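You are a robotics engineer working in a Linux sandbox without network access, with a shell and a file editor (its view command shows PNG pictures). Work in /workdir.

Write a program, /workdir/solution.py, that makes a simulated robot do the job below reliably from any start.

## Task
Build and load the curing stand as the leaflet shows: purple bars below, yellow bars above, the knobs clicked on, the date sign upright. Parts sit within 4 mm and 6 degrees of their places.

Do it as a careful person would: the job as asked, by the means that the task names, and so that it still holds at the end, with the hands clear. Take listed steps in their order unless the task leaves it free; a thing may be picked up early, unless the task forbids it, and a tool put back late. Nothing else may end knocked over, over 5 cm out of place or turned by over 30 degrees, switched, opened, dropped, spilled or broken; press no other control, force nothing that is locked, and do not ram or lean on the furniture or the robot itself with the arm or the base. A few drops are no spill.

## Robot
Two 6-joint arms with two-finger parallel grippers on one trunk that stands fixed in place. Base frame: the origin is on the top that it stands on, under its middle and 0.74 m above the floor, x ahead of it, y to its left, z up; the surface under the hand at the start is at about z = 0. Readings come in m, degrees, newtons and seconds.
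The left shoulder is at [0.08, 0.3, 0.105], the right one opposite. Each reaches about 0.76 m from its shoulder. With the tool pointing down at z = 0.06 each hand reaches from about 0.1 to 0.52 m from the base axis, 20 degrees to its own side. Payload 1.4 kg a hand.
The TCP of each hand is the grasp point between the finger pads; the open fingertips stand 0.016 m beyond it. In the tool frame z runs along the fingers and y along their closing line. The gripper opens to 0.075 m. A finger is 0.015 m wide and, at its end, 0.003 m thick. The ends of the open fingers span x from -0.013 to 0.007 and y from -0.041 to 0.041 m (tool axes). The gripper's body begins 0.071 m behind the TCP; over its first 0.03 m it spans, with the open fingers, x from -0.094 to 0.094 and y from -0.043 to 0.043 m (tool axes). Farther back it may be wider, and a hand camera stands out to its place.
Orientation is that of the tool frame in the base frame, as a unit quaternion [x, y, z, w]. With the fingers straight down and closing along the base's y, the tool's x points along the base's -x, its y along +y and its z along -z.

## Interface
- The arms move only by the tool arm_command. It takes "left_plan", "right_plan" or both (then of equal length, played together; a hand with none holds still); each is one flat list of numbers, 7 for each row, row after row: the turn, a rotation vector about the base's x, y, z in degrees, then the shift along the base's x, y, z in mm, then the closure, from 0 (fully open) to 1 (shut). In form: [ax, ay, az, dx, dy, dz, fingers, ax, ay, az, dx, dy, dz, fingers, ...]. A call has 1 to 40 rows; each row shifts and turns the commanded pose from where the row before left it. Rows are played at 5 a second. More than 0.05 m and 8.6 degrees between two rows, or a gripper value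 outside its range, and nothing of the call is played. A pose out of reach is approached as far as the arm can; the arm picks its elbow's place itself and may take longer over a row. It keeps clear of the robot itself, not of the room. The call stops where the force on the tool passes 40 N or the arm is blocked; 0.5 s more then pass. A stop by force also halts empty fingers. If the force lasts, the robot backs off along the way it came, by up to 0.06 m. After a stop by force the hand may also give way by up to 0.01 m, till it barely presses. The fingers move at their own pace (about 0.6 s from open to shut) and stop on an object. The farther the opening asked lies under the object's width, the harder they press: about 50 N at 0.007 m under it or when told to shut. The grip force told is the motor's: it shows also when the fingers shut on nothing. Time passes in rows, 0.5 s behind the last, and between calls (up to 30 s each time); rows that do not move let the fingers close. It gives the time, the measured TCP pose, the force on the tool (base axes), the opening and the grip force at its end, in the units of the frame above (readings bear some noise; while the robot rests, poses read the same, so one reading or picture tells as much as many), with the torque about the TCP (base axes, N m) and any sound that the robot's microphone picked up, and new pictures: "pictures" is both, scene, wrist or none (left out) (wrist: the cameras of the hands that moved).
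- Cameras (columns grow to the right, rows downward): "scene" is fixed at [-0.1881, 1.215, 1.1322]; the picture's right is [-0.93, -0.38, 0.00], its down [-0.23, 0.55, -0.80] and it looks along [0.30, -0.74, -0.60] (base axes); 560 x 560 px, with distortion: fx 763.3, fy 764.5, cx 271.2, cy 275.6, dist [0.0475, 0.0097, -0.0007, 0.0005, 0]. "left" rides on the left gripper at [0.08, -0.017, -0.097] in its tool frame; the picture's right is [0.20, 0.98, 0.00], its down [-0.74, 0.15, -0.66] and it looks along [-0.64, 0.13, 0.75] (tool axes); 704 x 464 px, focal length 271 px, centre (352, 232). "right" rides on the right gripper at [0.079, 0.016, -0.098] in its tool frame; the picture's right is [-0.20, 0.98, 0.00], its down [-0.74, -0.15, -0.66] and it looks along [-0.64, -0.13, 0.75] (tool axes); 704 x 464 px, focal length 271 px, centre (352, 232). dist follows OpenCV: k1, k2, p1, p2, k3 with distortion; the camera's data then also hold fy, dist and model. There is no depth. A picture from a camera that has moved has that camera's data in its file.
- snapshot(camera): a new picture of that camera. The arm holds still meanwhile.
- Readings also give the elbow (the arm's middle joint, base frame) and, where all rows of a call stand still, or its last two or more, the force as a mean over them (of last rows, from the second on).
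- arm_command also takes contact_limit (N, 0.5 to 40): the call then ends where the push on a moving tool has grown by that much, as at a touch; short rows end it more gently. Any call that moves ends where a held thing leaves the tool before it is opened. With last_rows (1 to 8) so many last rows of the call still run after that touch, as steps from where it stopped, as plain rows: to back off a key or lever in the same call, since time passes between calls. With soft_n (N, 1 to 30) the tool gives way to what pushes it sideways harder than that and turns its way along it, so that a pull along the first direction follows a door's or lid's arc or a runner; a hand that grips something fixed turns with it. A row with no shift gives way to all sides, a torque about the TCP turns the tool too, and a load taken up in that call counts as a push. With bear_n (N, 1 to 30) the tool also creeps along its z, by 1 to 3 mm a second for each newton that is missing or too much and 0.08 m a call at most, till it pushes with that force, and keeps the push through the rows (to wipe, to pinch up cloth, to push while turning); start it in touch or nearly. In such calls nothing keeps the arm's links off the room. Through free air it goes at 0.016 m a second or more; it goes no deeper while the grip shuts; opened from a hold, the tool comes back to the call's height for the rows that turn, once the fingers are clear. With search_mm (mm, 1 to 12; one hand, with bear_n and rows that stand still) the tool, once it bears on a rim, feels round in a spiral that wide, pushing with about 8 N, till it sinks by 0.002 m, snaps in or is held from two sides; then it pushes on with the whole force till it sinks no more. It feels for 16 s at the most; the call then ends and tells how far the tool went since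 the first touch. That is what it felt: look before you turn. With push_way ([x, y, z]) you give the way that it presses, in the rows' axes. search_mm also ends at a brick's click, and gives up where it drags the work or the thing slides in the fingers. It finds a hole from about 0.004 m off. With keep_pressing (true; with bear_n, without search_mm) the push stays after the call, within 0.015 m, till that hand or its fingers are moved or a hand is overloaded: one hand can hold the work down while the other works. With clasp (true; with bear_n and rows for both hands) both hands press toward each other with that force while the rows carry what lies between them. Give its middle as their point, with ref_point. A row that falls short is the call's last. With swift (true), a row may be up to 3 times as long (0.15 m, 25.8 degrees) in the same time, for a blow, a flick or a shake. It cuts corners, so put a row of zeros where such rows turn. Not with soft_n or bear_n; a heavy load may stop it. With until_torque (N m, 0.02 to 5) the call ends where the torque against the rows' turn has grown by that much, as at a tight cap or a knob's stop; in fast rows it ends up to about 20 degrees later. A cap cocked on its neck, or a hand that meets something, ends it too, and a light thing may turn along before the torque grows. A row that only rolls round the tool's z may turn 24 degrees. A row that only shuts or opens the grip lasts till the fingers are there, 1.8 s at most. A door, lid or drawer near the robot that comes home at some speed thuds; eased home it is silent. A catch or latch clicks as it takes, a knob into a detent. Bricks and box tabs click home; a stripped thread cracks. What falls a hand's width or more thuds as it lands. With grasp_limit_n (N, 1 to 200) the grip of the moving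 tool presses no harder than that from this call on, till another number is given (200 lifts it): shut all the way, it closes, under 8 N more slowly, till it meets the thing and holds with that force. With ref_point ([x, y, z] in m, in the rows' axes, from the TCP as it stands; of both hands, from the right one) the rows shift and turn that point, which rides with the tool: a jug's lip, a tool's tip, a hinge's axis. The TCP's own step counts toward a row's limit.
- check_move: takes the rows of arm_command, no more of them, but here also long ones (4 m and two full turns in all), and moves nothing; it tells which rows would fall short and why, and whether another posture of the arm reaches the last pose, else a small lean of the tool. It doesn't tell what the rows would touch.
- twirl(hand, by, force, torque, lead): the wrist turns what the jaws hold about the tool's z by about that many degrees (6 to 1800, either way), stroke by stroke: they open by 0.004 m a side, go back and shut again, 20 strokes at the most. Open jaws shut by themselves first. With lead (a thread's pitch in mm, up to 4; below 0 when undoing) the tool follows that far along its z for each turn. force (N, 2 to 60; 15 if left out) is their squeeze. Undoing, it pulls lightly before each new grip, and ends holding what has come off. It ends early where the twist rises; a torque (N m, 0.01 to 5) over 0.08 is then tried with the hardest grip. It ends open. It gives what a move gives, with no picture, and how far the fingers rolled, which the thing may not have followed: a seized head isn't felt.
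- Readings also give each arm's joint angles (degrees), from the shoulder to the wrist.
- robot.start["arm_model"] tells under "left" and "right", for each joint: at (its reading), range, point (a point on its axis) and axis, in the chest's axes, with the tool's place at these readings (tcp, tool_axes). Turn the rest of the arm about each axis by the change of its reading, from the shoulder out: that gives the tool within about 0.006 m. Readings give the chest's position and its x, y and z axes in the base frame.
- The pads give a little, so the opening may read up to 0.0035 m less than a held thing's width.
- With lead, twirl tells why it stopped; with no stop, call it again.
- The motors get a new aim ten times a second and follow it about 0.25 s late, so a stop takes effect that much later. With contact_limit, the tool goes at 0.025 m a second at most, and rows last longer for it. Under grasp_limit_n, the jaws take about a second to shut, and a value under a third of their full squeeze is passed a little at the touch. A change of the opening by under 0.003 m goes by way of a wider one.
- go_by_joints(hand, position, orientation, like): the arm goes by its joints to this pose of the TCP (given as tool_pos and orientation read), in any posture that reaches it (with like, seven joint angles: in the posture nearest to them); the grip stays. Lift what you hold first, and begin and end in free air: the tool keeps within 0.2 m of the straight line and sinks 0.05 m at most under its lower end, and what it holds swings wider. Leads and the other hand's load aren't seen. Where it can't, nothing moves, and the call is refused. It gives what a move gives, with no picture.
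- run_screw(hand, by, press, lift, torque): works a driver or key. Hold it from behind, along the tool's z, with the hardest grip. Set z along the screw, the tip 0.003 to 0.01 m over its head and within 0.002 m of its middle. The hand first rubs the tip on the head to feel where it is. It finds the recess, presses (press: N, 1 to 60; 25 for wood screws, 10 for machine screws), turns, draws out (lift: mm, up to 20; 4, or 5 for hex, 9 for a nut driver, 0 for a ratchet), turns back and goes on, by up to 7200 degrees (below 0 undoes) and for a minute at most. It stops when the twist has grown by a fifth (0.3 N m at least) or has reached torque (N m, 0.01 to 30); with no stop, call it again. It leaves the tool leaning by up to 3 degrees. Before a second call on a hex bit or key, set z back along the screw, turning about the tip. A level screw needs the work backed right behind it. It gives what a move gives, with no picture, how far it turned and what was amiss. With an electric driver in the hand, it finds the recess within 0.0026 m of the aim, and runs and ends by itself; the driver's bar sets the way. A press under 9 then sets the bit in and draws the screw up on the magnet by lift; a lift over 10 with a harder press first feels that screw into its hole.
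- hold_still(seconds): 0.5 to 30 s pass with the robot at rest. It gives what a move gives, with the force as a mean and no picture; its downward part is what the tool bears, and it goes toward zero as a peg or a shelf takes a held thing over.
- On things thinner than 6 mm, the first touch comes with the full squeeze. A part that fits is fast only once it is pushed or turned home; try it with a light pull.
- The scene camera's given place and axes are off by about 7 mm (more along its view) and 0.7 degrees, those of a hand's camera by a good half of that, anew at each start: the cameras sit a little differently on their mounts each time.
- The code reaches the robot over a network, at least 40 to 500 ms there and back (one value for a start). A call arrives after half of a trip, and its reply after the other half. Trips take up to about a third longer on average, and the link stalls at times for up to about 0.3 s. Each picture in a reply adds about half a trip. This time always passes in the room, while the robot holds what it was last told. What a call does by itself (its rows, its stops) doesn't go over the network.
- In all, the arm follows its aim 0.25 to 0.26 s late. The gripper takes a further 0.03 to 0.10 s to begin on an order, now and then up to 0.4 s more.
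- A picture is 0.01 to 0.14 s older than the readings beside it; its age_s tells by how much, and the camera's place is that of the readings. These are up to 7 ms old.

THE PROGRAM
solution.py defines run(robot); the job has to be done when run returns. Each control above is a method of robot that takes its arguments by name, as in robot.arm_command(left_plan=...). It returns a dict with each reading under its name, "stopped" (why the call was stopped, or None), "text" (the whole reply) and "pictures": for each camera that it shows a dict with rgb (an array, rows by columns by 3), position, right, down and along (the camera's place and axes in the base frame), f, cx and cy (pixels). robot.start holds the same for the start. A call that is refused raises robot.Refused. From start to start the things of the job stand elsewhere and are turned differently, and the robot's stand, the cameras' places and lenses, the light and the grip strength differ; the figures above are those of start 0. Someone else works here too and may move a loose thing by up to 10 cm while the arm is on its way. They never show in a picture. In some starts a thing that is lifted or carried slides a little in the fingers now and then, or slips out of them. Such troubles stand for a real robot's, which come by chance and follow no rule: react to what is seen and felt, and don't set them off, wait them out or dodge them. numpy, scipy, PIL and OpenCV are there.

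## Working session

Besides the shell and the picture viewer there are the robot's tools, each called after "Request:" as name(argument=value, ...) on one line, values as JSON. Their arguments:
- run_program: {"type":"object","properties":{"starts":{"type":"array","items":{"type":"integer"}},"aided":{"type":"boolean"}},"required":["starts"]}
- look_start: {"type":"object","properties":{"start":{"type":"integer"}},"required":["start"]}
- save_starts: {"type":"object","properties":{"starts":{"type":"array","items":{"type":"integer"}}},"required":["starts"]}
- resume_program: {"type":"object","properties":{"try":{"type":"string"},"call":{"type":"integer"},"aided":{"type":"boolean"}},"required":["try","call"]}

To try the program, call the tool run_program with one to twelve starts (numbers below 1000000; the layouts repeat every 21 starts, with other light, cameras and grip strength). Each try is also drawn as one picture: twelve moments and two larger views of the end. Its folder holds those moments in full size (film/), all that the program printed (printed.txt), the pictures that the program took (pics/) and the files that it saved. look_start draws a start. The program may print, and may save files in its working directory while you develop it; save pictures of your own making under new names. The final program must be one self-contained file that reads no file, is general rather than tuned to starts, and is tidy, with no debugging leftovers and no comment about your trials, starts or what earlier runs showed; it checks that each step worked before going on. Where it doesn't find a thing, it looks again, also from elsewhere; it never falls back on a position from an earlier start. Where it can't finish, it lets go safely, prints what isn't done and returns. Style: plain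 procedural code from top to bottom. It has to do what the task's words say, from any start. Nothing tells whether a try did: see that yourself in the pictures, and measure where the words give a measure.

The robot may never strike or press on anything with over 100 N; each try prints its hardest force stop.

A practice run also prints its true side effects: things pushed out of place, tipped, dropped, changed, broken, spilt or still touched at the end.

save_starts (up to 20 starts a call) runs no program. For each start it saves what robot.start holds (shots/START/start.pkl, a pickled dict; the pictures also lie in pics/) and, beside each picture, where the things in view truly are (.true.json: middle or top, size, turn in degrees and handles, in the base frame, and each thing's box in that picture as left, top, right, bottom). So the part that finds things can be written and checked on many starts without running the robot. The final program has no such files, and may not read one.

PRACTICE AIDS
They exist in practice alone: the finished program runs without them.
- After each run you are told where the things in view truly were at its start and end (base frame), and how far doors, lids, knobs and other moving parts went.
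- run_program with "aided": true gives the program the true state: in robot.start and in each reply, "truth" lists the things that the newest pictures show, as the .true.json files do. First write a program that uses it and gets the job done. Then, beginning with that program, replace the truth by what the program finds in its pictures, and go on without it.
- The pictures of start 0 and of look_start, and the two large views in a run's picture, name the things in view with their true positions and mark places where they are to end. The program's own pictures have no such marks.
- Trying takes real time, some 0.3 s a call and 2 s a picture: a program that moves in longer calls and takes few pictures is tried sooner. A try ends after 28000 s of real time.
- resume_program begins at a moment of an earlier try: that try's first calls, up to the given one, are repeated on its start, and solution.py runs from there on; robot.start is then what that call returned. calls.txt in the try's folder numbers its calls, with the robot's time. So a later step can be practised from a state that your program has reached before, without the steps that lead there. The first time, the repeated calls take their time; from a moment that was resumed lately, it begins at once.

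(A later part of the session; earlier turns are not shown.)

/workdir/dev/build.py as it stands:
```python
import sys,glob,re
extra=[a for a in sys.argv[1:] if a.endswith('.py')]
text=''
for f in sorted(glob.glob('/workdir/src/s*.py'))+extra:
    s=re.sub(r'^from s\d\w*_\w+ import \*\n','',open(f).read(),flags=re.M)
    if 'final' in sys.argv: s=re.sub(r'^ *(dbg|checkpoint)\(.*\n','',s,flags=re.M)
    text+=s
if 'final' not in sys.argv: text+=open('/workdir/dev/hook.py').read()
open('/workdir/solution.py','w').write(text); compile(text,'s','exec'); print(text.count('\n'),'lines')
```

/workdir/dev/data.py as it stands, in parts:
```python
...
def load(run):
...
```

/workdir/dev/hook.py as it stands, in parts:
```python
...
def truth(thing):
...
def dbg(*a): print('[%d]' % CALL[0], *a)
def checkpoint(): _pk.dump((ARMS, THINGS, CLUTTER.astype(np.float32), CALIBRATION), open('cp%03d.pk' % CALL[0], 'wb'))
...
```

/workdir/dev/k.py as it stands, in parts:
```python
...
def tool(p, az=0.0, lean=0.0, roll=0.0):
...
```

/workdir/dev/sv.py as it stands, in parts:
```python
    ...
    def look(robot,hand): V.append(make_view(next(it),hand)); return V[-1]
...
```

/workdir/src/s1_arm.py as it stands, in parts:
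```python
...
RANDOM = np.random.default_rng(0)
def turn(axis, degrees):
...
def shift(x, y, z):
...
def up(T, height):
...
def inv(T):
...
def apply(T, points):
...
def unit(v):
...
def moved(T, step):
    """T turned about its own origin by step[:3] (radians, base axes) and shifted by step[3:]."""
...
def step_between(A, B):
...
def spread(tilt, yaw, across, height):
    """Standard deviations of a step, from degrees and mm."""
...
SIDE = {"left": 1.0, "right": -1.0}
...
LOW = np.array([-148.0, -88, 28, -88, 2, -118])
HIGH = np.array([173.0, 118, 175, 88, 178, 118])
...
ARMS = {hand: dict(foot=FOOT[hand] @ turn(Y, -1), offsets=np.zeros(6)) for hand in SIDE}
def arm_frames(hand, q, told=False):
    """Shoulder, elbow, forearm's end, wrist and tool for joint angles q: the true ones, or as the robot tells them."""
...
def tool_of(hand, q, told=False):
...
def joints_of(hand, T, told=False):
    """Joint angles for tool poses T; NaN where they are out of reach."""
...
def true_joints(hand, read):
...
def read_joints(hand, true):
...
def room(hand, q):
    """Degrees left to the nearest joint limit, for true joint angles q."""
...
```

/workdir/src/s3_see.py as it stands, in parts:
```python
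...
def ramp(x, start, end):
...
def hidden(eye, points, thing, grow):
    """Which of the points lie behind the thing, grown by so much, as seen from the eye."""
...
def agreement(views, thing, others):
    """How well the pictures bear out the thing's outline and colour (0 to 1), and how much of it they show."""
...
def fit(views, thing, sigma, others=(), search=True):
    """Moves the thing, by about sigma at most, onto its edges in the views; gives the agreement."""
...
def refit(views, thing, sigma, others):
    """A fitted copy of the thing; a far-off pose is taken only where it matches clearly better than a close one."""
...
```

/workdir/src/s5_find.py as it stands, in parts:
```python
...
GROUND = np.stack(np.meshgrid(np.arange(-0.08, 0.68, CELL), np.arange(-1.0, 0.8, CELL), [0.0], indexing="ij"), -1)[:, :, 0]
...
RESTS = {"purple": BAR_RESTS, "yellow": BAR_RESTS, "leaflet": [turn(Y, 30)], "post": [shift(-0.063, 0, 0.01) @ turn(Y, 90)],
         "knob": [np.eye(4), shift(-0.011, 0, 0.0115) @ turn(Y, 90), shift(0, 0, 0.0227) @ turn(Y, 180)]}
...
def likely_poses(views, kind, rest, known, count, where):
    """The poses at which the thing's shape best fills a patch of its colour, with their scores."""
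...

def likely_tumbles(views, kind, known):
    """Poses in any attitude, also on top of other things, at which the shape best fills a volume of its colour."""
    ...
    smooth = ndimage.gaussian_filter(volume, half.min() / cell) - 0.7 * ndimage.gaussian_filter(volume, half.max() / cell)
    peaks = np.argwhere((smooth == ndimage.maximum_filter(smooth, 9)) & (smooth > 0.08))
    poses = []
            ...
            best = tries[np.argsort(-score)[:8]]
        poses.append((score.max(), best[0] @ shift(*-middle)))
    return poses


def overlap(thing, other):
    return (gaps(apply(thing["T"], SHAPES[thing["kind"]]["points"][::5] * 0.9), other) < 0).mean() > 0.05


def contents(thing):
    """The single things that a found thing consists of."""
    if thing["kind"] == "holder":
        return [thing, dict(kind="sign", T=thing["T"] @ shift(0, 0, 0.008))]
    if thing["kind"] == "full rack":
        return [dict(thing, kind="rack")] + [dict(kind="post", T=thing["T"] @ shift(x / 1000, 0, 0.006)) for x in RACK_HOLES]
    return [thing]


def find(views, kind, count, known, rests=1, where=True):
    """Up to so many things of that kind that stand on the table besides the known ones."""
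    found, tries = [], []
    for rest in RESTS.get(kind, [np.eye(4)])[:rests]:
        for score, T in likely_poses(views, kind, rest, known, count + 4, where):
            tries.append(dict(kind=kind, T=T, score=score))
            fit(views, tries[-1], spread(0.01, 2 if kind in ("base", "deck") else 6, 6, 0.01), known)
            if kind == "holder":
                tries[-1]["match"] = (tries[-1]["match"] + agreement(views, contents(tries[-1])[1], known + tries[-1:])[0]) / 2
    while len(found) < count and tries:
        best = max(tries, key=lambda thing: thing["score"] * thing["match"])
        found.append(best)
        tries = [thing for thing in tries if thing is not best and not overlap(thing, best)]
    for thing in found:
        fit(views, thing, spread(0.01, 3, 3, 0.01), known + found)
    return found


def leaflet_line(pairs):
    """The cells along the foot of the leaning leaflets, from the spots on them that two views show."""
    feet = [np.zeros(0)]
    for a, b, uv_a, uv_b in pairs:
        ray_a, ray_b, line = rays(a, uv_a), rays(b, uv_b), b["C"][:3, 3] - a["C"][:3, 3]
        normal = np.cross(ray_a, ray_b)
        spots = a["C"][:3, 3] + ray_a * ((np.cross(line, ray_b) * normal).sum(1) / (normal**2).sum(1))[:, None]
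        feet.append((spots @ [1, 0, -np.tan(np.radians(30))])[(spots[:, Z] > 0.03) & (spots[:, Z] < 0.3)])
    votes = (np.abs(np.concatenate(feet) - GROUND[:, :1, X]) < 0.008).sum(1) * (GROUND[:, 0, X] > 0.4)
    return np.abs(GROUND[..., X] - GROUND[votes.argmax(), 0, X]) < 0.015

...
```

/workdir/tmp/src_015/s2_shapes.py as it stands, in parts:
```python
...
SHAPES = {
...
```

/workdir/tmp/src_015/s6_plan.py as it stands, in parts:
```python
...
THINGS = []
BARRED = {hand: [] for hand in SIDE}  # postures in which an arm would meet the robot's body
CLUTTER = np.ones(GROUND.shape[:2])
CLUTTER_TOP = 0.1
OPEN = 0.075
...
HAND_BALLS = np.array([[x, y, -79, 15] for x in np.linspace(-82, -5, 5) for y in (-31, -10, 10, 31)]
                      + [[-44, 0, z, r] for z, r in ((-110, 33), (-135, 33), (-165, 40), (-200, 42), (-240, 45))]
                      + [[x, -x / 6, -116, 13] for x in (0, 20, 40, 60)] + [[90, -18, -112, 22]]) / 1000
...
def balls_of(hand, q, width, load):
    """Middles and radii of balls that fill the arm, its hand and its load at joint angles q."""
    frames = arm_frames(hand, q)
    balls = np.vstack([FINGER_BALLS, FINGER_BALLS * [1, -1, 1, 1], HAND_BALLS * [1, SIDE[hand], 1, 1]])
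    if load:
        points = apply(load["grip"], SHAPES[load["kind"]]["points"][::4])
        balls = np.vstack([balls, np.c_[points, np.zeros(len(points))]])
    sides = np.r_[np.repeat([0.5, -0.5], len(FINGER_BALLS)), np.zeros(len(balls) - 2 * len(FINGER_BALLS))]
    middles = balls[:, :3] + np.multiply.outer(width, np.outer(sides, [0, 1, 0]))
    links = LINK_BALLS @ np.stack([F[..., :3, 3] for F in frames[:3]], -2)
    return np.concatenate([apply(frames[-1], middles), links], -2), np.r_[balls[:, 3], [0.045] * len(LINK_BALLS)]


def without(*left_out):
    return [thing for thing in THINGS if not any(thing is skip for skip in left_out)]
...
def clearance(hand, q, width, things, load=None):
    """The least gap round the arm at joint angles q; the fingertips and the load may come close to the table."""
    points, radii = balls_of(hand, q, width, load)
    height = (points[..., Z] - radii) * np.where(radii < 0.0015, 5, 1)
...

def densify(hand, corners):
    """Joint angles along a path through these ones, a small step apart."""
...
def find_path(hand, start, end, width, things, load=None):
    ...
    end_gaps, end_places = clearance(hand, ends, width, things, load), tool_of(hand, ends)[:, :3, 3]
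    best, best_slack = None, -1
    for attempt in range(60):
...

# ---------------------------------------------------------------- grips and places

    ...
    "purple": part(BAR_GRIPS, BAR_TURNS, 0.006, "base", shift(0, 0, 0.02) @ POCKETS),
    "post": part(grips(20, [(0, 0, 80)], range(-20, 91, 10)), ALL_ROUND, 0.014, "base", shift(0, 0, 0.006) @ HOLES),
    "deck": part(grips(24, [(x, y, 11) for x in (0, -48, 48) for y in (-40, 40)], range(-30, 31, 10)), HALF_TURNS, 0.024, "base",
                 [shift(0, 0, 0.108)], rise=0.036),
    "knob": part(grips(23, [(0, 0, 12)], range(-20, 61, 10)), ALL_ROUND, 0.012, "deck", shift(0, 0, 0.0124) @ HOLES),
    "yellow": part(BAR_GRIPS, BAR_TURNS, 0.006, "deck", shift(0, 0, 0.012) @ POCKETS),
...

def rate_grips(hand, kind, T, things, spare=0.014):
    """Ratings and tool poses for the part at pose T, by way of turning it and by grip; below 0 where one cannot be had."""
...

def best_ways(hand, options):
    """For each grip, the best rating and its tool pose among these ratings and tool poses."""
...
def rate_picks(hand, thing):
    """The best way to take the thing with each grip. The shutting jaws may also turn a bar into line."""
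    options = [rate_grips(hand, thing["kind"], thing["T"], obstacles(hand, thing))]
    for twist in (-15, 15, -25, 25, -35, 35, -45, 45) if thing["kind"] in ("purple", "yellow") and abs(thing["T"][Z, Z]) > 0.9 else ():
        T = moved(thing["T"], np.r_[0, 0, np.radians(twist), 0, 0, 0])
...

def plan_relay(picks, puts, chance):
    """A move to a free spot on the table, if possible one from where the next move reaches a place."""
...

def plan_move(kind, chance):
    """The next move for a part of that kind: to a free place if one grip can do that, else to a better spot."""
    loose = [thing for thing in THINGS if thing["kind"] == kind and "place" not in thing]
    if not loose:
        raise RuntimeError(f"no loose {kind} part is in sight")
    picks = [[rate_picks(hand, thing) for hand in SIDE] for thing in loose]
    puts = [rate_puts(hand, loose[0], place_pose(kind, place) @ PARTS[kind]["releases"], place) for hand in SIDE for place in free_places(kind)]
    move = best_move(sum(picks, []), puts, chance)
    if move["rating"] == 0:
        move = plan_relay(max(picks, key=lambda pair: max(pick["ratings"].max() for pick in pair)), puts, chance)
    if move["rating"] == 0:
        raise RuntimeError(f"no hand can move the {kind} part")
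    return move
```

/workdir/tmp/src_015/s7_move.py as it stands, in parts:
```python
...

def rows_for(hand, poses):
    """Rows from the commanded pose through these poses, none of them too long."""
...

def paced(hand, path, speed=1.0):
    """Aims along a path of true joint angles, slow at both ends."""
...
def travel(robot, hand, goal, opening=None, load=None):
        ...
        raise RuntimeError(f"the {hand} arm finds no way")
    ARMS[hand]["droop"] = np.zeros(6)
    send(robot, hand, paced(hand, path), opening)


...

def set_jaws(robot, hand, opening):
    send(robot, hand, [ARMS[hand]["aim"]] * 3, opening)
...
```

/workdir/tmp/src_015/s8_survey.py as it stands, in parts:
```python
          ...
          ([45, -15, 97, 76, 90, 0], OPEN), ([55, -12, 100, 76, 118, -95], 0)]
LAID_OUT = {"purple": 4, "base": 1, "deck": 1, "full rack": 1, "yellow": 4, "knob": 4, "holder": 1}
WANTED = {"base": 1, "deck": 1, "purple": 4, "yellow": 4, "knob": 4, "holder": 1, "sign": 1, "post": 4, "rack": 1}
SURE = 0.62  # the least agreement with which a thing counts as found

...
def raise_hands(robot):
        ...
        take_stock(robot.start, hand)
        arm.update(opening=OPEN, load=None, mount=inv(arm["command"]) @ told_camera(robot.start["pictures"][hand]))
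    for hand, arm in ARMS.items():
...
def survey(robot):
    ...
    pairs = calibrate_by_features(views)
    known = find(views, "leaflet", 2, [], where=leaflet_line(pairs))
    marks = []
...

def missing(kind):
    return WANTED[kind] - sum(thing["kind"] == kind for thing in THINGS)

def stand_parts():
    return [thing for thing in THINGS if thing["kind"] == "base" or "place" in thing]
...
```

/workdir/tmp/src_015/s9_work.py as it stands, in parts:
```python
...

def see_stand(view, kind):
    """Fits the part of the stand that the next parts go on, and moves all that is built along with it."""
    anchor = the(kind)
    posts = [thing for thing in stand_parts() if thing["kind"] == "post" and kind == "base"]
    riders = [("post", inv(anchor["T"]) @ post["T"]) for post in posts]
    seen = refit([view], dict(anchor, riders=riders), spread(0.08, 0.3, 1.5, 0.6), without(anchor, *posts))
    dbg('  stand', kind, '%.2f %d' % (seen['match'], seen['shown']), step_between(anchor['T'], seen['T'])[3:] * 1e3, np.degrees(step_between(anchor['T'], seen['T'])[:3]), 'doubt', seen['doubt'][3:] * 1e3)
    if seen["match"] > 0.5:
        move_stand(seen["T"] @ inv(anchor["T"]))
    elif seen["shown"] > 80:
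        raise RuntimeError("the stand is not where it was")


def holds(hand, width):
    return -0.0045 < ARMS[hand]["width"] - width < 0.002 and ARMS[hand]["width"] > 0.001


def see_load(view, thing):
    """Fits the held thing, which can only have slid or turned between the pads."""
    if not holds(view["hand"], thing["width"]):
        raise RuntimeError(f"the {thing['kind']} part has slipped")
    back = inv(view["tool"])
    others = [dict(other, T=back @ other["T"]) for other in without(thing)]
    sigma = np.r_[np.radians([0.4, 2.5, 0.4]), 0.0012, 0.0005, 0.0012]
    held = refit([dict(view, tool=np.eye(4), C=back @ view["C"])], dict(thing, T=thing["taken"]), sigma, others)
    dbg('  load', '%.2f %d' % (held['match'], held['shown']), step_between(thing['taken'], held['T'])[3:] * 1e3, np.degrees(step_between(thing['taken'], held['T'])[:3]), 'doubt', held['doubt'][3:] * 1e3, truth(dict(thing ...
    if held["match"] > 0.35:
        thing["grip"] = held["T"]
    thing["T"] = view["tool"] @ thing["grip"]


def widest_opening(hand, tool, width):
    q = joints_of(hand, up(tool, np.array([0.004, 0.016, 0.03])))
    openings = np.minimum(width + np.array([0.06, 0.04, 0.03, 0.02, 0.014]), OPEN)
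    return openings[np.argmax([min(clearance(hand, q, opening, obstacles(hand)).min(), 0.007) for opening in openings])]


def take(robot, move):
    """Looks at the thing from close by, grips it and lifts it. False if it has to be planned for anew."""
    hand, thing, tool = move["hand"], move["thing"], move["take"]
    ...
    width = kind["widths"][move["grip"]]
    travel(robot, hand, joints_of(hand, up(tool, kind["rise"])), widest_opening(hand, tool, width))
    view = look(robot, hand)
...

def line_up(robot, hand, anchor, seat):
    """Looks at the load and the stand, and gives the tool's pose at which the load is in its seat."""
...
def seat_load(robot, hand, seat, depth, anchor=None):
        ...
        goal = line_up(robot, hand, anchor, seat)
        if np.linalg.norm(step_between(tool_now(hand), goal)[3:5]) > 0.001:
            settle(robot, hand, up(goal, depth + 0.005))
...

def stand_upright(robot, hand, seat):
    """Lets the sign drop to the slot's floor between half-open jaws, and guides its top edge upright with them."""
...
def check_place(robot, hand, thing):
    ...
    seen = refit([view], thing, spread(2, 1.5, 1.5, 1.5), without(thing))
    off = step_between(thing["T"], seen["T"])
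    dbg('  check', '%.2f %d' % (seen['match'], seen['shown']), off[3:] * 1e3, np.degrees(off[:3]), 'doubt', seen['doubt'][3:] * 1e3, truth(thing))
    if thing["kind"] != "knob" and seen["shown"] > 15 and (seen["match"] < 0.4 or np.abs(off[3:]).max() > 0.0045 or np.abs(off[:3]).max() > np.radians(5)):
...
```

```bash
cd /workdir; python - <<'E'
def sub(p,a,b,new):
    s=open(p).read(); i=s.index(a); j=s.index(b,i) if b else len(s); open(p,'w').write(s[:i]+new+s[j:])
def rep(p,a,new):
    s=open(p).read(); assert s.count(a)==1,(p,a,s.count(a)); open(p,'w').write(s.replace(a,new))
p='/workdir/src/s5_find.py'
rep(p,'def likely_tumbles(views, kind, known):','def likely_tumbles(views, kind, known, where):')
rep(p,'''    peaks = np.argwhere(''','''    smooth *= where[..., None]
    peaks = np.argwhere(''')
rep(p,'poses.append((score.max(), best[0] @ shift(*-middle)))','poses.append((score.max() * where[tuple(peak[:2])], best[0] @ shift(*-middle)))')
sub(p,'def overlap(','def leaflet_line(','''def overlap(thing, other):
    return (gaps(apply(thing["T"], SHAPES[thing["kind"]]["points"][::5] * 0.9), other) < 0).mean() > 0.05


def contents(thing):
    """The single things that a found thing consists of."""
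    if thing["kind"] == "holder":
        return [thing, dict(kind="sign", T=thing["T"] @ shift(0, 0, 0.008), on="holder")]
    if thing["kind"] == "full rack":
        return [dict(thing, kind="rack")] + [dict(kind="post", T=thing["T"] @ shift(x / 1000, 0, 0.006), on="rack") for x in RACK_HOLES]
    return [thing]


def on_table(views, kind, count, known, rests=1, where=True):
    """Candidates for things of that kind that rest on the table besides the known ones."""
    tries = []
    for rest in RESTS.get(kind, [np.eye(4)])[:rests]:
        for score, T in likely_poses(views, kind, rest, known, count + 4, where):
            tries.append(dict(kind=kind, T=T, score=score))
            fit(views, tries[-1], spread(0.01, 2 if kind in ("base", "deck") else 6, 6, 0.01), known)
            if kind == "holder":
                tries[-1]["match"] = (tries[-1]["match"] + agreement(views, contents(tries[-1])[1], known + tries[-1:])[0]) / 2
    return tries


def tumbled(views, kind, known, where):
    """Candidates for a thing of that kind that has fallen and lies anyhow."""
    tries = [dict(kind=kind, T=T, score=score, tumbled=True) for score, T in likely_tumbles(views, kind, known, where)]
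    for thing in tries:
        fit(views, thing, spread(8, 8, 5, 5), known)
        fit(views, thing, spread(3, 3, 2, 2), known)
        if kind in ("post", "knob"):
            thing["T"] = thing["T"] @ turn(Z, np.degrees(np.arctan2(thing["T"][Z, Y], thing["T"][Z, X])))
    return [thing for thing in tries if not any(overlap(thing, other) for other in known)]


def find(views, kind, count, known, where=True):
    """The likeliest so many things of that kind that stand on the table besides the known ones."""
    found, tries = [], on_table(views, kind, count, known, where=where)
    while len(found) < count and tries:
        best = max(tries, key=lambda thing: thing["score"] * thing["match"])
        found.append(best)
        tries = [thing for thing in tries if thing is not best and not overlap(thing, best)]
    for thing in found:
        fit(views, thing, spread(0.01, 3, 3, 0.01), known + found)
    return found


''')

p='/workdir/src/s6_plan.py'
rep(p,'''BARRED = {hand: [] for hand in SIDE}  # postures in which an arm would meet the robot's body
''','''STRUCK = {hand: [] for hand in SIDE}  # postures in which a move has failed; two strikes rule one out
''')
sub(p,'                      + [[-44, 0, z, r]','def without(','''                      + [[-44, 0, z, r] for z, r in ((-110, 33), (-135, 33), (-165, 40))]
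                      + [[x, -x / 6, -116, 13] for x in (0, 20, 40, 60)] + [[90, -18, -112, 22]]) / 1000
# Balls along the arm, in the frames of the elbow, the forearm's end and the wrist.
LINK_BALLS = [np.array(balls) / 1000 for balls in ([[0, 0, z, 46] for z in (-110, -55, 0)],
                                                   [[x, 0, 0, 42] for x in (-220, -165, -110, -55, 0)],
                                                   [[0, 0, 35, 38], [68, 0, 3, 46]])]


def hand_balls(hand, tool, width, load):
    """Middles and radii of balls that fill the hand and its load."""
    balls = np.vstack([FINGER_BALLS, FINGER_BALLS * [1, -1, 1, 1], HAND_BALLS * [1, SIDE[hand], 1, 1]])
    if load:
        points = apply(load["grip"], SHAPES[load["kind"]]["points"][::4])
        balls = np.vstack([balls, np.c_[points, np.zeros(len(points))]])
    sides = np.r_[np.repeat([0.5, -0.5], len(FINGER_BALLS)), np.zeros(len(balls) - 2 * len(FINGER_BALLS))]
    return apply(tool, balls[:, :3] + np.multiply.outer(width, np.outer(sides, [0, 1, 0]))), balls[:, 3]


''')
sub(p,'    points, radii = balls_of(hand','def densify(','''    frames = arm_frames(hand, q)
    points, radii = hand_balls(hand, frames[-1], width, load)
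    from_elbow = apply(inv(frames[1]), points)
    from_elbow[..., Z] -= np.clip(from_elbow[..., Z], -0.264, 0)
    to_upper_arm = np.linalg.norm(from_elbow, axis=-1) - radii - 0.045
    points = np.concatenate([points] + [apply(frame, balls[:, :3]) for frame, balls in zip(frames[1:], LINK_BALLS)], -2)
    radii = np.r_[radii, np.vstack(LINK_BALLS)[:, 3]]
    height = (points[..., Z] - radii) * np.where(radii < 0.0015, 5, 1)
    return np.minimum(np.minimum(free_space(points, radii, things), height).min(-1), to_upper_arm.min(-1))


''')
sub(p,'    best, best_slack = None, -1','# ---------------------------------------------------------------- grips','''    best, best_slack, raised = None, -1, ends.copy()
    raised[:, 1:5] = [-20, 85, 62, 90]
    for attempt in range(400):
        share = np.full((2, 1), attempt / 5) if attempt < 6 else RANDOM.uniform(0, 1.1, (2, 6)) * RANDOM.uniform(0.3, 1, (2, 1))
        vias = ends + share * (raised - ends) + min(attempt // 12, 3) / 2 * RANDOM.normal(size=(2, 6)) * [8, 6, 6, 8, 10, 25]
        path = densify(hand, [start, *np.clip(vias, np.minimum(LOW + 6, ends), np.maximum(HIGH - 6, ends)), end])
        away = np.linalg.norm(tool_of(hand, path)[:, None, :3, 3] - end_places, axis=-1)
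        gap, near_ends = clearance(hand, path, width, things, load), (end_gaps - 0.004 + 0.15 * away).min(1)
        slack = (gap - np.minimum(near_ends, 0.028)).min()
        if slack > best_slack and (gap > np.minimum(near_ends + 0.001, 0.005)).all():
            best, best_slack = path, slack
        if best_slack >= 0 or (attempt >= 60 and best is not None):
            break
    return best


''')
rep(p,'range(-20, 91, 10)), ALL_ROUND','range(-50, 91, 10)), ALL_ROUND')
rep(p,'range(-20, 61, 10)), ALL_ROUND','range(-50, 61, 10)), ALL_ROUND')
sub(p,'def rate_grips(','def best_ways(','''def backed(tool, distance):
    """The tool's pose drawn back by that distance, as straight up as it goes without a push on the pads."""
    way = unit([0, 0, 1] - tool[..., Z, Y, None] * tool[..., :3, Y])
    return shift(*np.moveaxis(np.multiply(distance, np.moveaxis(way, -1, 0)[:, None]), 0, 0)) @ tool


def rate_grips(hand, kind, T, things, spare=0.014, lift=up):
    """Ratings and tool poses for the part at pose T, by way of turning it and by grip; below 0 where one cannot be had."""
    tools = T @ PARTS[kind]["same"][:, None] @ PARTS[kind]["grips"]
    q = joints_of(hand, np.array([lift(tools, share * PARTS[kind]["rise"]) for share in (0.1, 0.5, 1)]))
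    slack, strikes = room(hand, q).min(0), sum(np.abs(q[0] - posture).max(-1) < 5 for posture in STRUCK[hand])
    rating, ok = np.full(slack.shape, -1.0), (slack > 2) & (tools[..., Z, Z] < -0.3) & (np.abs(tools[..., Z, Y]) < 0.75) & (strikes < 2)
    if ok.any():
        grip = np.nonzero(ok)[1]
        gap = clearance(hand, q[:, ok], np.minimum(PARTS[kind]["widths"][grip] + spare, OPEN), things).min(0)
        strain = ramp(q[0, ok, 2], 65, 35) + ramp(q[0, ok, 0], 65, 90) + np.abs(q[0, ok, 4] - 90) / 90 + PARTS[kind]["costs"][grip]
        strain += (0.5 * (1 + tools[..., Z, Z]) + tools[..., Z, Y] ** 2 + 0.7 * strikes)[ok]
        eyes, mouth = (up(tools[ok], 0.02) @ ARMS[hand]["mount"])[:, :3, 3], up(T, PARTS[kind]["entry"] + 0.004).reshape(-1, 4, 4)[0, :3, 3]
        blind = np.any([hidden(mouth, eyes, thing, 0.002) for thing in things], axis=0)
        rating[ok] = np.where(gap > 0.003, 5 + 2 * ramp(gap, 0.002, 0.012) + ramp(slack[ok], 3, 12) - strain - 0.7 * blind, -1)
    return rating, tools


''')
rep(p,'''    way = unit([0, 0, 1] - tool[..., Z, Y, None] * tool[..., :3, Y])
    return shift(*np.moveaxis(np.multiply(distance, np.moveaxis(way, -1, 0)[:, None]), 0, 0)) @ tool
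''','''    way = unit([0, 0, 1] - tool[..., Z, Y, None] * tool[..., :3, Y])
    return shift(*np.moveaxis(distance * way, -1, 0)) @ tool
''')
rep(p,'options = [rate_grips(hand, thing["kind"], thing["T"], obstacles(hand, thing))]','options = [rate_grips(hand, thing["kind"], thing["T"], obstacles(hand, thing), lift=backed)]')
rep(p,'''if thing["kind"] in ("purple", "yellow") and abs(thing["T"][Z, Z]) > 0.9 else ()''','''if thing["kind"] in ("purple", "yellow") and abs(thing["T"][Z, Z]) > 0.99 else ()''')
sub(p,'def plan_relay(',None,'''def table_spots(thing):
    """How both hands could set the thing down on free spots of the table, in each way that it can rest."""
    spots = np.random.default_rng(1).uniform([0.08, -0.55, 0], [0.52, 0.55, 360], (400, 3))
    poses = [shift(x, y, 0) @ turn(Z, yaw) @ rest for x, y, yaw in spots for rest in RESTS.get(thing["kind"], [np.eye(4)])]
    free = [T for T in poses if free_space(apply(T, SHAPES[thing["kind"]]["points"][::3]), 0, without(thing)).min() > 0.018]
    return [[rate_puts(hand, thing, T) for hand in SIDE] for T in free]


def plan_relay(picks, puts, spots, chance):
    """A move to the spot on the table from where the fewest further moves lead to a place."""
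    for _ in range(3):
        merged = [dict(put, ratings=np.max([other["ratings"] for other in puts if other["hand"] == put["hand"]], 0)) for put in puts[:2]]
        puts = [dict(way, ratings=np.minimum(way["ratings"], onward / 2)) for ways in spots
                if (onward := best_move(ways, merged)["rating"]) > 0 for way in ways]
        if (move := best_move(picks, puts, chance))["rating"] > 0:
            break
    return move


def rate_places(thing):
    """How both hands could set the thing in the free places on which nothing else lies."""
    kind, loose = thing["kind"], [other for other in without(thing) if other["kind"] in PARTS and "place" not in other]
    return [rate_puts(hand, thing, place_pose(kind, place) @ PARTS[kind]["releases"], place) for place in free_places(kind) for hand in SIDE
            if not any(overlap(dict(kind=kind, T=place_pose(kind, place)), other) for other in loose)]


def plan_moves(kind, chance):
    """Moves for the parts of that kind, fallen ones first: to a free place if one grip can do that, else to a better spot.

    The next move is asked for when the one before has been ruled out.
    """
    loose = [thing for thing in THINGS if thing["kind"] == kind and "place" not in thing]
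    for group in ([thing for thing in loose if thing.get("tumbled")], loose):
        while group and (move := max((best_move([rate_picks(hand, thing) for hand in SIDE], rate_places(thing), chance) for thing in group),
                                     key=lambda move: move["rating"]))["rating"] > 0:
            yield move
        for thing in group:
            spots = table_spots(thing)
            while (move := plan_relay([rate_picks(hand, thing) for hand in SIDE], rate_places(thing), spots, chance))["rating"] > 0:
                yield move
                spots = table_spots(thing)
''')
E
sed -n '/^def plan_moves/,$p' src/s6_plan.py | head -5
```

```text
def plan_moves(kind, chance):
    """Moves for the parts of that kind, fallen ones first: to a free place if one grip can do that, else to a better spot.

    The next move is asked for when the one before has been ruled out.
    """
```

```bash
cd /workdir; cat > dev/ed.py <<'E'
def P(n):
    import glob; return glob.glob('/workdir/src/s%s_*.py'%n)[0]
def sub(n,a,b,new):
    p=P(n); s=open(p).read(); assert s.count(a)==1,(p,a,s.count(a)); i=s.index(a); j=s.index(b,i) if b else len(s); open(p,'w').write(s[:i]+new+s[j:])
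def rep(n,a,new):
    p=P(n); s=open(p).read(); assert s.count(a)==1,(p,a,s.count(a)); open(p,'w').write(s.replace(a,new))
E
cd dev; python - <<'E'
from ed import *
sub(6,'def plan_moves(',None,'''def plan_move(kind, chance):
    """The next move for a part of that kind, fallen ones first: to a free place if one grip can do that, else to a better spot."""
    loose = [thing for thing in THINGS if thing["kind"] == kind and "place" not in thing]
    for group in ([thing for thing in loose if thing.get("tumbled")], loose):
        options = [(thing, [rate_picks(hand, thing) for hand in SIDE], rate_places(thing)) for thing in group]
        move = max((best_move(picks, puts, chance) for _, picks, puts in options), key=lambda move: move["rating"], default=dict(rating=0))
        for thing, picks, puts in options:
            if move["rating"] == 0 and max(pick["ratings"].max() for pick in picks) > 0:
                move = plan_relay(picks, puts, table_spots(thing), chance)
        if move["rating"] > 0:
            return move
    raise RuntimeError(f"no hand can move a {kind} part" if loose else f"no loose {kind} part is in sight")
''')

# ---- moving
sub(7,'def rows_for(','def paced(','''def row_of(step, opening):
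    return [*np.degrees(step[:3]), *(1000 * step[3:]), 1 - opening / OPEN]


def in_reach(robot, hand, tool):
    """Asks the robot whether the arm gets to that pose, with some room to spare, without meeting its body."""
    goal = read_joints(hand, joints_of(hand, tool))
    raised = np.r_[goal[0], PARKED[1:5], goal[5]]
    aims = np.vstack([np.linspace(ARMS[hand]["aim"], raised, 8)[1:], np.linspace(raised, goal, 4)[1:], goal + 1.3 * SWAY, goal - 1.3 * SWAY])
    poses = tool_of(hand, aims, told=True)
    rows = [row_of(step_between(A, B), 0.05) for A, B in zip([ARMS[hand]["command"], *poses], poses)]
    text = robot.check_move(**{hand + "_plan": np.ravel(rows).tolist()})["text"]
    dbg('  reach', text[:200]) if 'every row' not in text else None
    return not any(f"{len(rows) - k} (row" in text for k in range(3))


def send(robot, hand, aims, opening=None, picture=False):
    """Plays a row for each of these joint readings, with the jaws told to take that opening."""
    arm, aims, rows = ARMS[hand], np.array(aims), []
    if np.isnan(aims).any():
        raise RuntimeError("a pose is out of reach")
    arm.update(aim=aims[-1], opening=arm["opening"] if opening is None else opening)
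    stretch = np.minimum(7.2 * np.exp((34.6 - aims[:, 2]) / 9), 10)  # a nearly straight arm falls short
    for pose in tool_of(hand, aims + np.outer(stretch, [0, 0.55, -1, 0.55, 0, 0]), told=True):
        step, arm["command"] = step_between(arm["command"], pose), pose
        count = 1 + int(max(np.linalg.norm(step[:3]) / np.radians(8), np.linalg.norm(step[3:]) / 0.045))
        rows += [row_of(step / count, arm["opening"])] * count
    for first in range(0, len(rows), 40):
        plan = {hand + "_plan": np.ravel(rows[first:first + 40]).tolist()}
        reply = note(robot.arm_command(**plan, pictures="wrist" if picture else "none"))
        if reply["stopped"] or "out of reach" in reply["text"]:
            take_stock(reply, hand)
            raise RuntimeError(f"the {hand} arm was stopped: {reply['stopped'] or 'a pose is out of reach'}")
    return reply


''')
rep(7,'''    ARMS[hand]["droop"] = np.zeros(6)
    send(robot, hand, paced(hand, path), opening)
''','''    ARMS[hand].update(droop=np.zeros(6), hover=0)
    send(robot, hand, paced(hand, path), opening)
    ARMS[hand]["hover"] = tool_of(hand, goal)[Z, 3]
''')
rep(7,'def set_jaws(','''def back_out(robot, hand):
    """Draws the tool back up to the height at which it last hung in free air."""
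    height = ARMS[hand]["hover"] - tool_now(hand)[Z, 3]
    if height > 0.008:
        slide(robot, hand, backed(tool_now(hand), height))


def set_jaws(''')

# ---- survey
rep(8,'LAID_OUT = {"purple": 4, "base": 1, "deck": 1, "full rack": 1, "yellow": 4, "knob": 4, "holder": 1}','LAID_OUT = {"purple": 4, "knob": 4, "full rack": 1, "base": 1, "deck": 1, "yellow": 4, "holder": 1}')
rep(8,'arm.update(opening=OPEN, load=None,','arm.update(opening=OPEN, load=None, hover=0,')
sub(8,'    known = find(views, "leaflet"','def missing(','''    for calibrate_after in (("full rack", "deck", "holder"), ("holder",)):
        known, marks = find(views, "leaflet", 2, [], where=leaflet_line(pairs)), []
        for kind, count in LAID_OUT.items():
            marks += [thing for thing in find(views, kind, count, known + marks) if thing["match"] > 0.45]
            if kind in calibrate_after:
                calibrate_by_things(views, marks, pairs)
                marks = [thing for thing in marks if fit(views, thing, spread(0.01, 2, 4, 0.01), marks) > SURE - 0.1]
    known += [dict(kind="trunk", T=np.eye(4))] + [dict(kind="pedestal", T=arm["foot"]) for arm in ARMS.values()]
    dbg('survey', ' '.join('%s %.2f' % (t['kind'], t['match']) for t in marks))
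    THINGS[:] = known + [single for thing in marks for single in contents(thing)]
    CLUTTER[:] = map_clutter(views, THINGS)


''')
sub(8,'def stand_parts(',None,'''def with_riders(carrier):
    """The base, rack or holder and the parts that stand in it."""
    return [carrier] + [thing for thing in THINGS if thing.get("on") == carrier["kind"]]


def move_along(carrier, change):
    for thing in with_riders(carrier):
        thing["T"] = change @ thing["T"]


def follow(views, carrier):
    """Fits the base, rack or holder with all that stands in it, and looks round for it if it has been moved."""
    group = with_riders(carrier)
    whole, others = dict(carrier, riders=[(thing["kind"], inv(carrier["T"]) @ thing["T"]) for thing in group[1:]]), without(*group)
    tries = [refit(views, whole, spread(0.01, 1, 3, 0.01), others)]
    if tries[0]["match"] < SURE + 0.1:
        near = np.linalg.norm(GROUND - carrier["T"][:3, 3], axis=-1) < 0.16
        for _, T in likely_poses(views, carrier["kind"], np.eye(4), others, 5, near):
            tries += [refit(views, dict(whole, T=T @ half), spread(0.01, 2, 5, 0.01), others) for half in HALF_TURNS]
    best = max(tries, key=lambda thing: thing["match"] + 0.05 * (thing is tries[0]))
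    dbg('  follow', carrier['kind'], '%.2f %.2f' % (tries[0]['match'], best['match']), step_between(carrier['T'], best['T'])[3:] * 1e3)
    if best["match"] > 0.5:
        move_along(carrier, best["T"] @ inv(carrier["T"]))


def sits_in(thing, place):
    """Whether the part lies within the leaflet's measures of that place."""
    kind = thing["kind"]
    steps = np.array([step_between(thing["T"] @ same, place_pose(kind, place)) for same in PARTS[kind]["same"]])
    turned = np.linalg.norm(steps[:, :2 if kind in ("post", "knob") else 3], axis=1)
    return ((turned < np.radians(5)) & (np.abs(steps[:, 3:]).max(1) < 0.0045)).any()


def seek(views, kind, lost):
    """Looks for one missing thing, above all near where such things were last, and adds it to the known ones."""
    where = np.max([np.exp(-((GROUND[..., :2] - thing["T"][:2, 3]) ** 2).sum(-1) / 0.45**2) for thing in lost] or [np.ones(GROUND.shape[:2])], 0)
    tries = on_table(views, kind, 1, THINGS, 3, where) + (tumbled(views, kind, THINGS, where) if kind in PARTS else [])
    rate = lambda thing: thing["match"] * thing["shown"] / (thing["shown"] + 25) + 0.3 * thing["score"] - 0.04 * thing.get("tumbled", 0)
    tries = [thing for thing in tries if thing["match"] > SURE and thing["shown"] > 50]
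    dbg('  seek', kind, ' | '.join('%s%.2f s%.2f n%d %s z%.2f' % ('T' * t.get('tumbled', 0), t['match'], t['score'], t['shown'], (t['T'][:3, 3] * 1e3).round(), t['T'][2, 2]) for t in sorted(tries, key=rate)[::-1][:4]))
    best = max(tries, key=rate, default=None)
    unsure = [thing for thing in lost if thing["match"] > 0.3 and not any(thing is other for other in THINGS)]
    stayed = max(unsure, key=lambda thing: thing["match"], default=None)
    if stayed and (best is None or best["match"] < stayed["match"] + 0.2 or overlap(stayed, best) and stayed["kind"] == "knob"):
        THINGS.append(stayed)
    elif best:
        dbg('  found', kind, best['T'][:3, 3] * 1e3, best['T'][:3, 2], truth(best))
        THINGS.extend(single for single in contents(best) if missing(single["kind"]))
        for place in free_places(kind) if kind in PARTS and kind != "knob" else ():
            if sits_in(best, place):
                best.update(T=place_pose(kind, place), place=place, on="base", tumbled=False)


def look_again(robot):
    """Looks over the table from other places, and finds again what is not where it was."""
    views = []
    for hand in SIDE:
        for read, _ in SURVEY:
            goal = true_joints(hand, read + RANDOM.uniform(-1, 1, 6) * [10, 4, 4, 5, 10, 10])
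            if clearance(hand, goal, OPEN, obstacles(hand)) > 0.025:
                travel(robot, hand, goal, 0)
                views.append(look(robot, hand))
        park(robot, hand)
    for kind in ("base", "rack", "holder"):
        if not missing(kind):
            follow(views, the(kind))
    for thing in [thing for thing in THINGS if thing["kind"] in PARTS]:
        seen = refit(views, thing, spread(0.3, 1, 1.5, 0.6), without(thing))
        if seen["match"] < SURE and seen["shown"] > 30 or "place" in thing and not sits_in(seen, thing["place"]):
            dbg('  doubt', thing['kind'], thing.get('place'), thing['T'][:3, 3] * 1e3, '%.2f %d' % (seen['match'], seen['shown']), step_between(thing['T'], seen['T'])[3:] * 1e3)
            LOST.append(dict(thing, match=agreement(views, thing, without(thing))[0]))
            thing["gone"] = True
        elif "on" not in thing:
            thing["T"] = seen["T"]
    THINGS[:] = [thing for thing in THINGS if "gone" not in thing]
    for kind in WANTED:
        for _ in range(missing(kind)):
            seek(views, kind, [thing for thing in LOST if thing["kind"] == kind])
    LOST[:] = [dict(thing, match=0) for thing in LOST if missing(thing["kind"])]
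    CLUTTER[:] = map_clutter(views, THINGS)
''')
rep(8,'SURE = 0.62 ','LOST = []  # things that have dropped or are not where they were, with their last poses\nSURE = 0.62 ')

# ---- work
sub(9,'def see_stand(','def widest_opening(','''def see_stand(view, kind):
    """Fits the part of the stand that the next parts go on, and moves all that is built along with it."""
    anchor = the(kind)
    posts = [thing for thing in with_riders(anchor) if thing["kind"] == "post"]
    riders = [("post", inv(anchor["T"]) @ post["T"]) for post in posts]
    seen = refit([view], dict(anchor, riders=riders), spread(0.08, 0.3, 1.5, 0.6), without(anchor, *posts))
    dbg('  stand', kind, '%.2f %d' % (seen['match'], seen['shown']), step_between(anchor['T'], seen['T'])[3:] * 1e3, np.degrees(step_between(anchor['T'], seen['T'])[:3]), 'doubt', seen['doubt'][3:] * 1e3)
    if seen["match"] > 0.5:
        move_along(the("base"), seen["T"] @ inv(anchor["T"]))
    elif seen["shown"] > 80:
        raise RuntimeError("the stand is not where it was")


def holds(hand, width):
    return -0.0045 < ARMS[hand]["width"] - width < 0.002 and ARMS[hand]["width"] > 0.001


def see_load(view, thing):
    """Fits the held thing, which can only have slid or turned between the pads; gives how far it has newly slid down."""
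    if not holds(view["hand"], thing["width"]):
        raise RuntimeError(f"the {thing['kind']} part has slipped")
    back = inv(view["tool"])
    others = [dict(other, T=back @ other["T"]) for other in without(thing)]
    in_hand, down = dict(view, tool=np.eye(4), C=back @ view["C"]), -back[:3, Z] * [1, 0, 1]
    sigma = np.r_[np.radians([0.4, 2.5, 0.4]), 0.0012, 0.0005, 0.0012]
    tries = [refit([in_hand], dict(thing, T=shift(*(drop * down)) @ thing["taken"]), sigma, others) for drop in (0, 0.005, 0.01, 0.015, 0.02)]
    held = max(tries, key=lambda seen: seen["match"] + 0.06 * (seen is tries[0]))
    slid = (held["T"] - thing["taken"])[:3, 3] @ down
    dbg('  load', '%.2f %d' % (held['match'], held['shown']), '(%.2f)' % tries[0]['match'], step_between(thing['taken'], held['T'])[3:] * 1e3, np.degrees(step_between(thing['taken'], held['T'])[:3]), 'doubt', held['doubt'][3:] * 1e3, truth(dict(thing, T=view['tool'] @ held['T'])))
    if held["match"] > 0.35:
        thing["grip"] = held["T"]
    thing["T"] = view["tool"] @ thing["grip"]
    if held["match"] < SURE or slid < 0.003:
        return 0
    thing["taken"] = held["T"]
    return slid


''')
rep(9,'q = joints_of(hand, up(tool, np.array([0.004, 0.016, 0.03])))','q = joints_of(hand, np.array([backed(tool, distance) for distance in (0.004, 0.016, 0.03)]))')
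sub(9,'    travel(robot, hand, joints_of(hand, up(tool, kind["rise"])), widest','def line_up(','''    travel(robot, hand, joints_of(hand, backed(tool, kind["rise"])), widest_opening(hand, tool, width))
    view = look(robot, hand)
    seen = refit([view], thing, spread(2, 2, 3, 1.5) if thing.get("tumbled") else spread(0.15, 2, 3, 0.4), without(thing))
    step = step_between(thing["T"], seen["T"])
    dbg('  target', 'open %.0f' % (ARMS[hand]['opening'] * 1e3), '%.2f %d' % (seen['match'], seen['shown']), step[3:] * 1e3, np.degrees(step[:3]), 'doubt', seen['doubt'][3:] * 1e3, truth(seen))
    if seen["match"] < SURE:
        raise RuntimeError(f"the {thing['kind']} part is not where it was")
    tool, thing["T"] = seen["T"] @ inv(thing["T"]) @ tool, seen["T"]
    if np.linalg.norm(step[3:]) > 0.008 or np.linalg.norm(step[:3]) > np.radians(8):
        return False
    slide(robot, hand, backed(tool, 0.004))
    if settle(robot, hand, tool, 0.0012) > 0.005:
        raise RuntimeError(f"the hand does not get round the {thing['kind']} part")
    set_jaws(robot, hand, 0)
    dbg('  shut', ARMS[hand]['width'], step_between(tool, tool_now(hand))[3:] * 1e3)
    if not holds(hand, width):
        raise RuntimeError(f"the grip on the {thing['kind']} part has failed")
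    grip = shift(*(inv(tool_now(hand)) @ tool)[:3, 3] * [1, 0, 1]) @ inv(kind["grips"][move["grip"]])
    thing.update(grip=grip, taken=grip, width=width, home=(tool_now(hand) @ grip, thing.pop("on", None)))
    ARMS[hand]["load"] = thing
    ease(robot, hand, backed(tool, kind["entry"] + 0.008))
    slide(robot, hand, backed(tool, kind["rise"]))
    return True


''')
sub(9,'''        if np.linalg.norm(step_between(tool_now(hand), goal)[3:5]) > 0.001:''','def stand_upright(','''        if (np.abs(step_between(tool_now(hand), up(goal, depth + 0.005))[3:]) > [0.0008, 0.0008, 0.003]).any():
            settle(robot, hand, up(goal, depth + 0.005))
        ARMS[hand]["heard"] = ""
        if ease(robot, hand, up(goal, max(depth - 0.0075, -0.001)), pace, circle * (depth > 0)) < 0.0045:
            ease(robot, hand, goal, 0.0015, 0.001 * (depth > 0), 3)
        clicks = thing["kind"] == "knob" and anchor
        slack = 0.006 if clicks else 0.0035
        if tool_now(hand)[Z, 3] - goal[Z, 3] > slack:
            goal = up(goal, see_load(look(robot, hand), thing))
        if tool_now(hand)[Z, 3] - goal[Z, 3] < slack and (not clicks or click_on(robot, hand, goal)):
            return
        relax(robot, hand)
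        back_out(robot, hand)
    raise RuntimeError(f"the {thing['kind']} part does not go in")


def let_go(robot, hand):
    """Opens the jaws a little and draws the hand back."""
    ARMS[hand].update(load=None, droop=np.zeros(6))
    if ARMS[hand]["opening"] == 0:
        open_jaws(robot, hand, 0.015)
    back_out(robot, hand)


''')
sub(9,'    off = step_between(thing["T"], seen["T"])\n    dbg(\'  check\'',None,'''    dbg('  check', '%.2f %d' % (seen['match'], seen['shown']), step_between(thing['T'], seen['T'])[3:] * 1e3, np.degrees(step_between(thing['T'], seen['T'])[:3]), 'doubt', seen['doubt'][3:] * 1e3, truth(thing))
    if thing["kind"] != "knob" and seen["shown"] > 15 and (seen["match"] < 0.4 or not sits_in(seen, thing["place"])):
        del thing["place"], thing["on"]
        thing.update(T=seen["T"], tumbled=True)
        raise RuntimeError(f"the {thing['kind']} part is not in its place")


def choose_move(robot, kind, chance):
    """Plans the next move for a part of that kind, and makes sure that the arm can go through with it."""
    for _ in range(40):
        move = plan_move(kind, chance)
        hand, rise = move["hand"], PARTS[kind]["rise"]
        dbg(kind, hand, 'grip', move['grip'], 'place', move['place'], '%.1f' % move['rating'], move['thing']['T'][:3, 3])
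        park(robot, "left" if hand == "right" else "right")
        load, width = dict(kind=kind, grip=inv(PARTS[kind]["grips"][move["grip"]])), PARTS[kind]["widths"][move["grip"]]
        ends = joints_of(hand, np.array([backed(move["take"], rise), up(move["put"], rise)]))
        strikes = [tool for tool in (move["take"], move["put"]) * 2 if False]
        strikes = 2 * [tool for tool in (move["take"], move["put"]) if not in_reach(robot, hand, tool)]
        if not strikes and find_path(hand, *ends, width, obstacles(hand, move["thing"]), load) is None:
            strikes = [move["take"], move["put"]]
        if not strikes:
            return move
        STRUCK[hand] += [joints_of(hand, tool) for tool in strikes]
    raise RuntimeError(f"no hand gets to a {kind} part and its place")


def carry_out(robot, move):
    """Takes one part and sets it in its place, or on a spot of the table."""
    hand, thing = move["hand"], move["thing"]
    kind = PARTS[thing["kind"]]
    seat = move["put"] @ inv(kind["grips"][move["grip"]])
    if move["place"] is not None:
        seat = inv(the(kind["anchor"])["T"]) @ seat
    if thing["kind"] == "deck" and move["place"] is not None:  # once in the hand, it hides the posts
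        travel(robot, hand, joints_of(hand, up(move["put"], kind["rise"])))
        see_stand(look(robot, hand), "base")
    if not take(robot, move):
        return
    if move["place"] is None:
        seat_load(robot, hand, seat, 0)
        thing.update(T=seat, tumbled=False)
        let_go(robot, hand)
        return
    seat_load(robot, hand, seat, kind["entry"] - kind["releases"][move["grip"], Z, 3], kind["anchor"])
    thing.update(T=place_pose(thing["kind"], move["place"]), place=move["place"], on="base", tumbled=False)
    if thing["kind"] == "sign":
        stand_upright(robot, hand, seat)
    let_go(robot, hand)
    check_place(robot, hand, thing)


def put_back(robot, hand):
    """Sets the load down where it was taken; if that has failed before, on whatever lies under it."""
    thing = ARMS[hand]["load"]
    home, carrier = thing.pop("home", (None, None))
    relax(robot, hand)
    if home is None:
        take_stock(robot.arm_command(**{hand + "_plan": [0, 0, 0, 0, 0, -10, 1] * 35}, contact_limit=8), hand)
        thing.update(T=tool_now(hand) @ thing["grip"], tumbled=True)
        ARMS[hand]["hover"] = tool_now(hand)[Z, 3] + 0.04
        return
    back_out(robot, hand)
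    seat_load(robot, hand, home, PARTS[thing["kind"]]["entry"] if carrier else 0)
    thing.update(T=home, **({"on": carrier} if carrier else {}))


def clear_hands(robot):
    """Puts back what a hand still holds, notes what it has lost, and parks both hands."""
    for hand, arm in ARMS.items():
        thing = arm["load"]
        if thing and "place" not in thing and holds(hand, thing["width"]):
            put_back(robot, hand)
        elif thing and "place" not in thing:
            THINGS[:] = without(thing)
            LOST.append(dict(thing, T=tool_now(hand) @ thing["grip"], match=0))
        if np.abs(arm["aim"] - PARKED).max() > 3:
            let_go(robot, hand)
            park(robot, hand)
            arm["command"] = tool_of(hand, PARKED, told=True)  # after a stop, only a move to a full pose tells the command exactly
            robot.go_by_joints(hand=hand, position=arm["command"][:3, 3].tolist(), like=np.insert(PARKED, 2, 0).tolist(),
                               orientation=Rotation.from_matrix(arm["command"][:3, :3]).as_quat().tolist())


def go_on(robot):
    troubles, in_doubt = 0, any(map(missing, WANTED))
    for _ in range(100):
        kind, move = next((kind for kind in PARTS if free_places(kind)), None), None
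        if kind is None or troubles > 7:
            break
        checkpoint()
        try:
            if in_doubt:
                clear_hands(robot)
                look_again(robot)
                in_doubt = any(map(missing, ("base", "deck")))
                continue
            move = choose_move(robot, kind, min(troubles, 3))
            carry_out(robot, move)
            troubles = 0 if "place" in move["thing"] else troubles
        except (RuntimeError, robot.Refused) as trouble:
            print("Trouble:", trouble)
            troubles, in_doubt = troubles + 1, True
            if move:
                STRUCK[move["hand"]] += [joints_of(move["hand"], move["put" if ARMS[move["hand"]]["load"] else "take"])]
    checkpoint()
    for _ in range(4):
        try:
            clear_hands(robot)
            break
        except (RuntimeError, robot.Refused) as trouble:
            print("Trouble:", trouble)
    left = [f"{len(free_places(kind))} x {kind}" for kind in PARTS if free_places(kind)]
    print("Not done: " + ", ".join(left) if left else "The stand is built and loaded.")


def run(robot):
    raise_hands(robot)
    survey(robot)
    go_on(robot)
''')
rep(9,'''        strikes = [tool for tool in (move["take"], move["put"]) * 2 if False]
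''','')
E
python build.py; grep -n "silhouette\|stand_parts\|move_stand\|BARRED\|balls_of" ../src/*.py; for s in 43 44; do python sv.py 015_start$s | grep -A1 "^survey" & done; wait
```

```text
1648 lines
survey purple 0.84 purple 0.94 purple 0.87 purple 0.86 knob 0.96 knob 0.97 knob 0.96 knob 0.96 full rack 0.79 base 0.89 deck 0.88 yellow 0.93 yellow 0.94 yellow 0.90 yellow 0.89 holder 0.67
104.60170698165894
survey purple 0.91 purple 0.92 purple 0.87 purple 0.87 knob 0.96 knob 0.94 knob 0.90 knob 0.92 full rack 0.88 base 0.89 deck 0.89 yellow 0.97 yellow 0.90 yellow 0.85 yellow 0.91 holder 0.73
107.54950642585754
```

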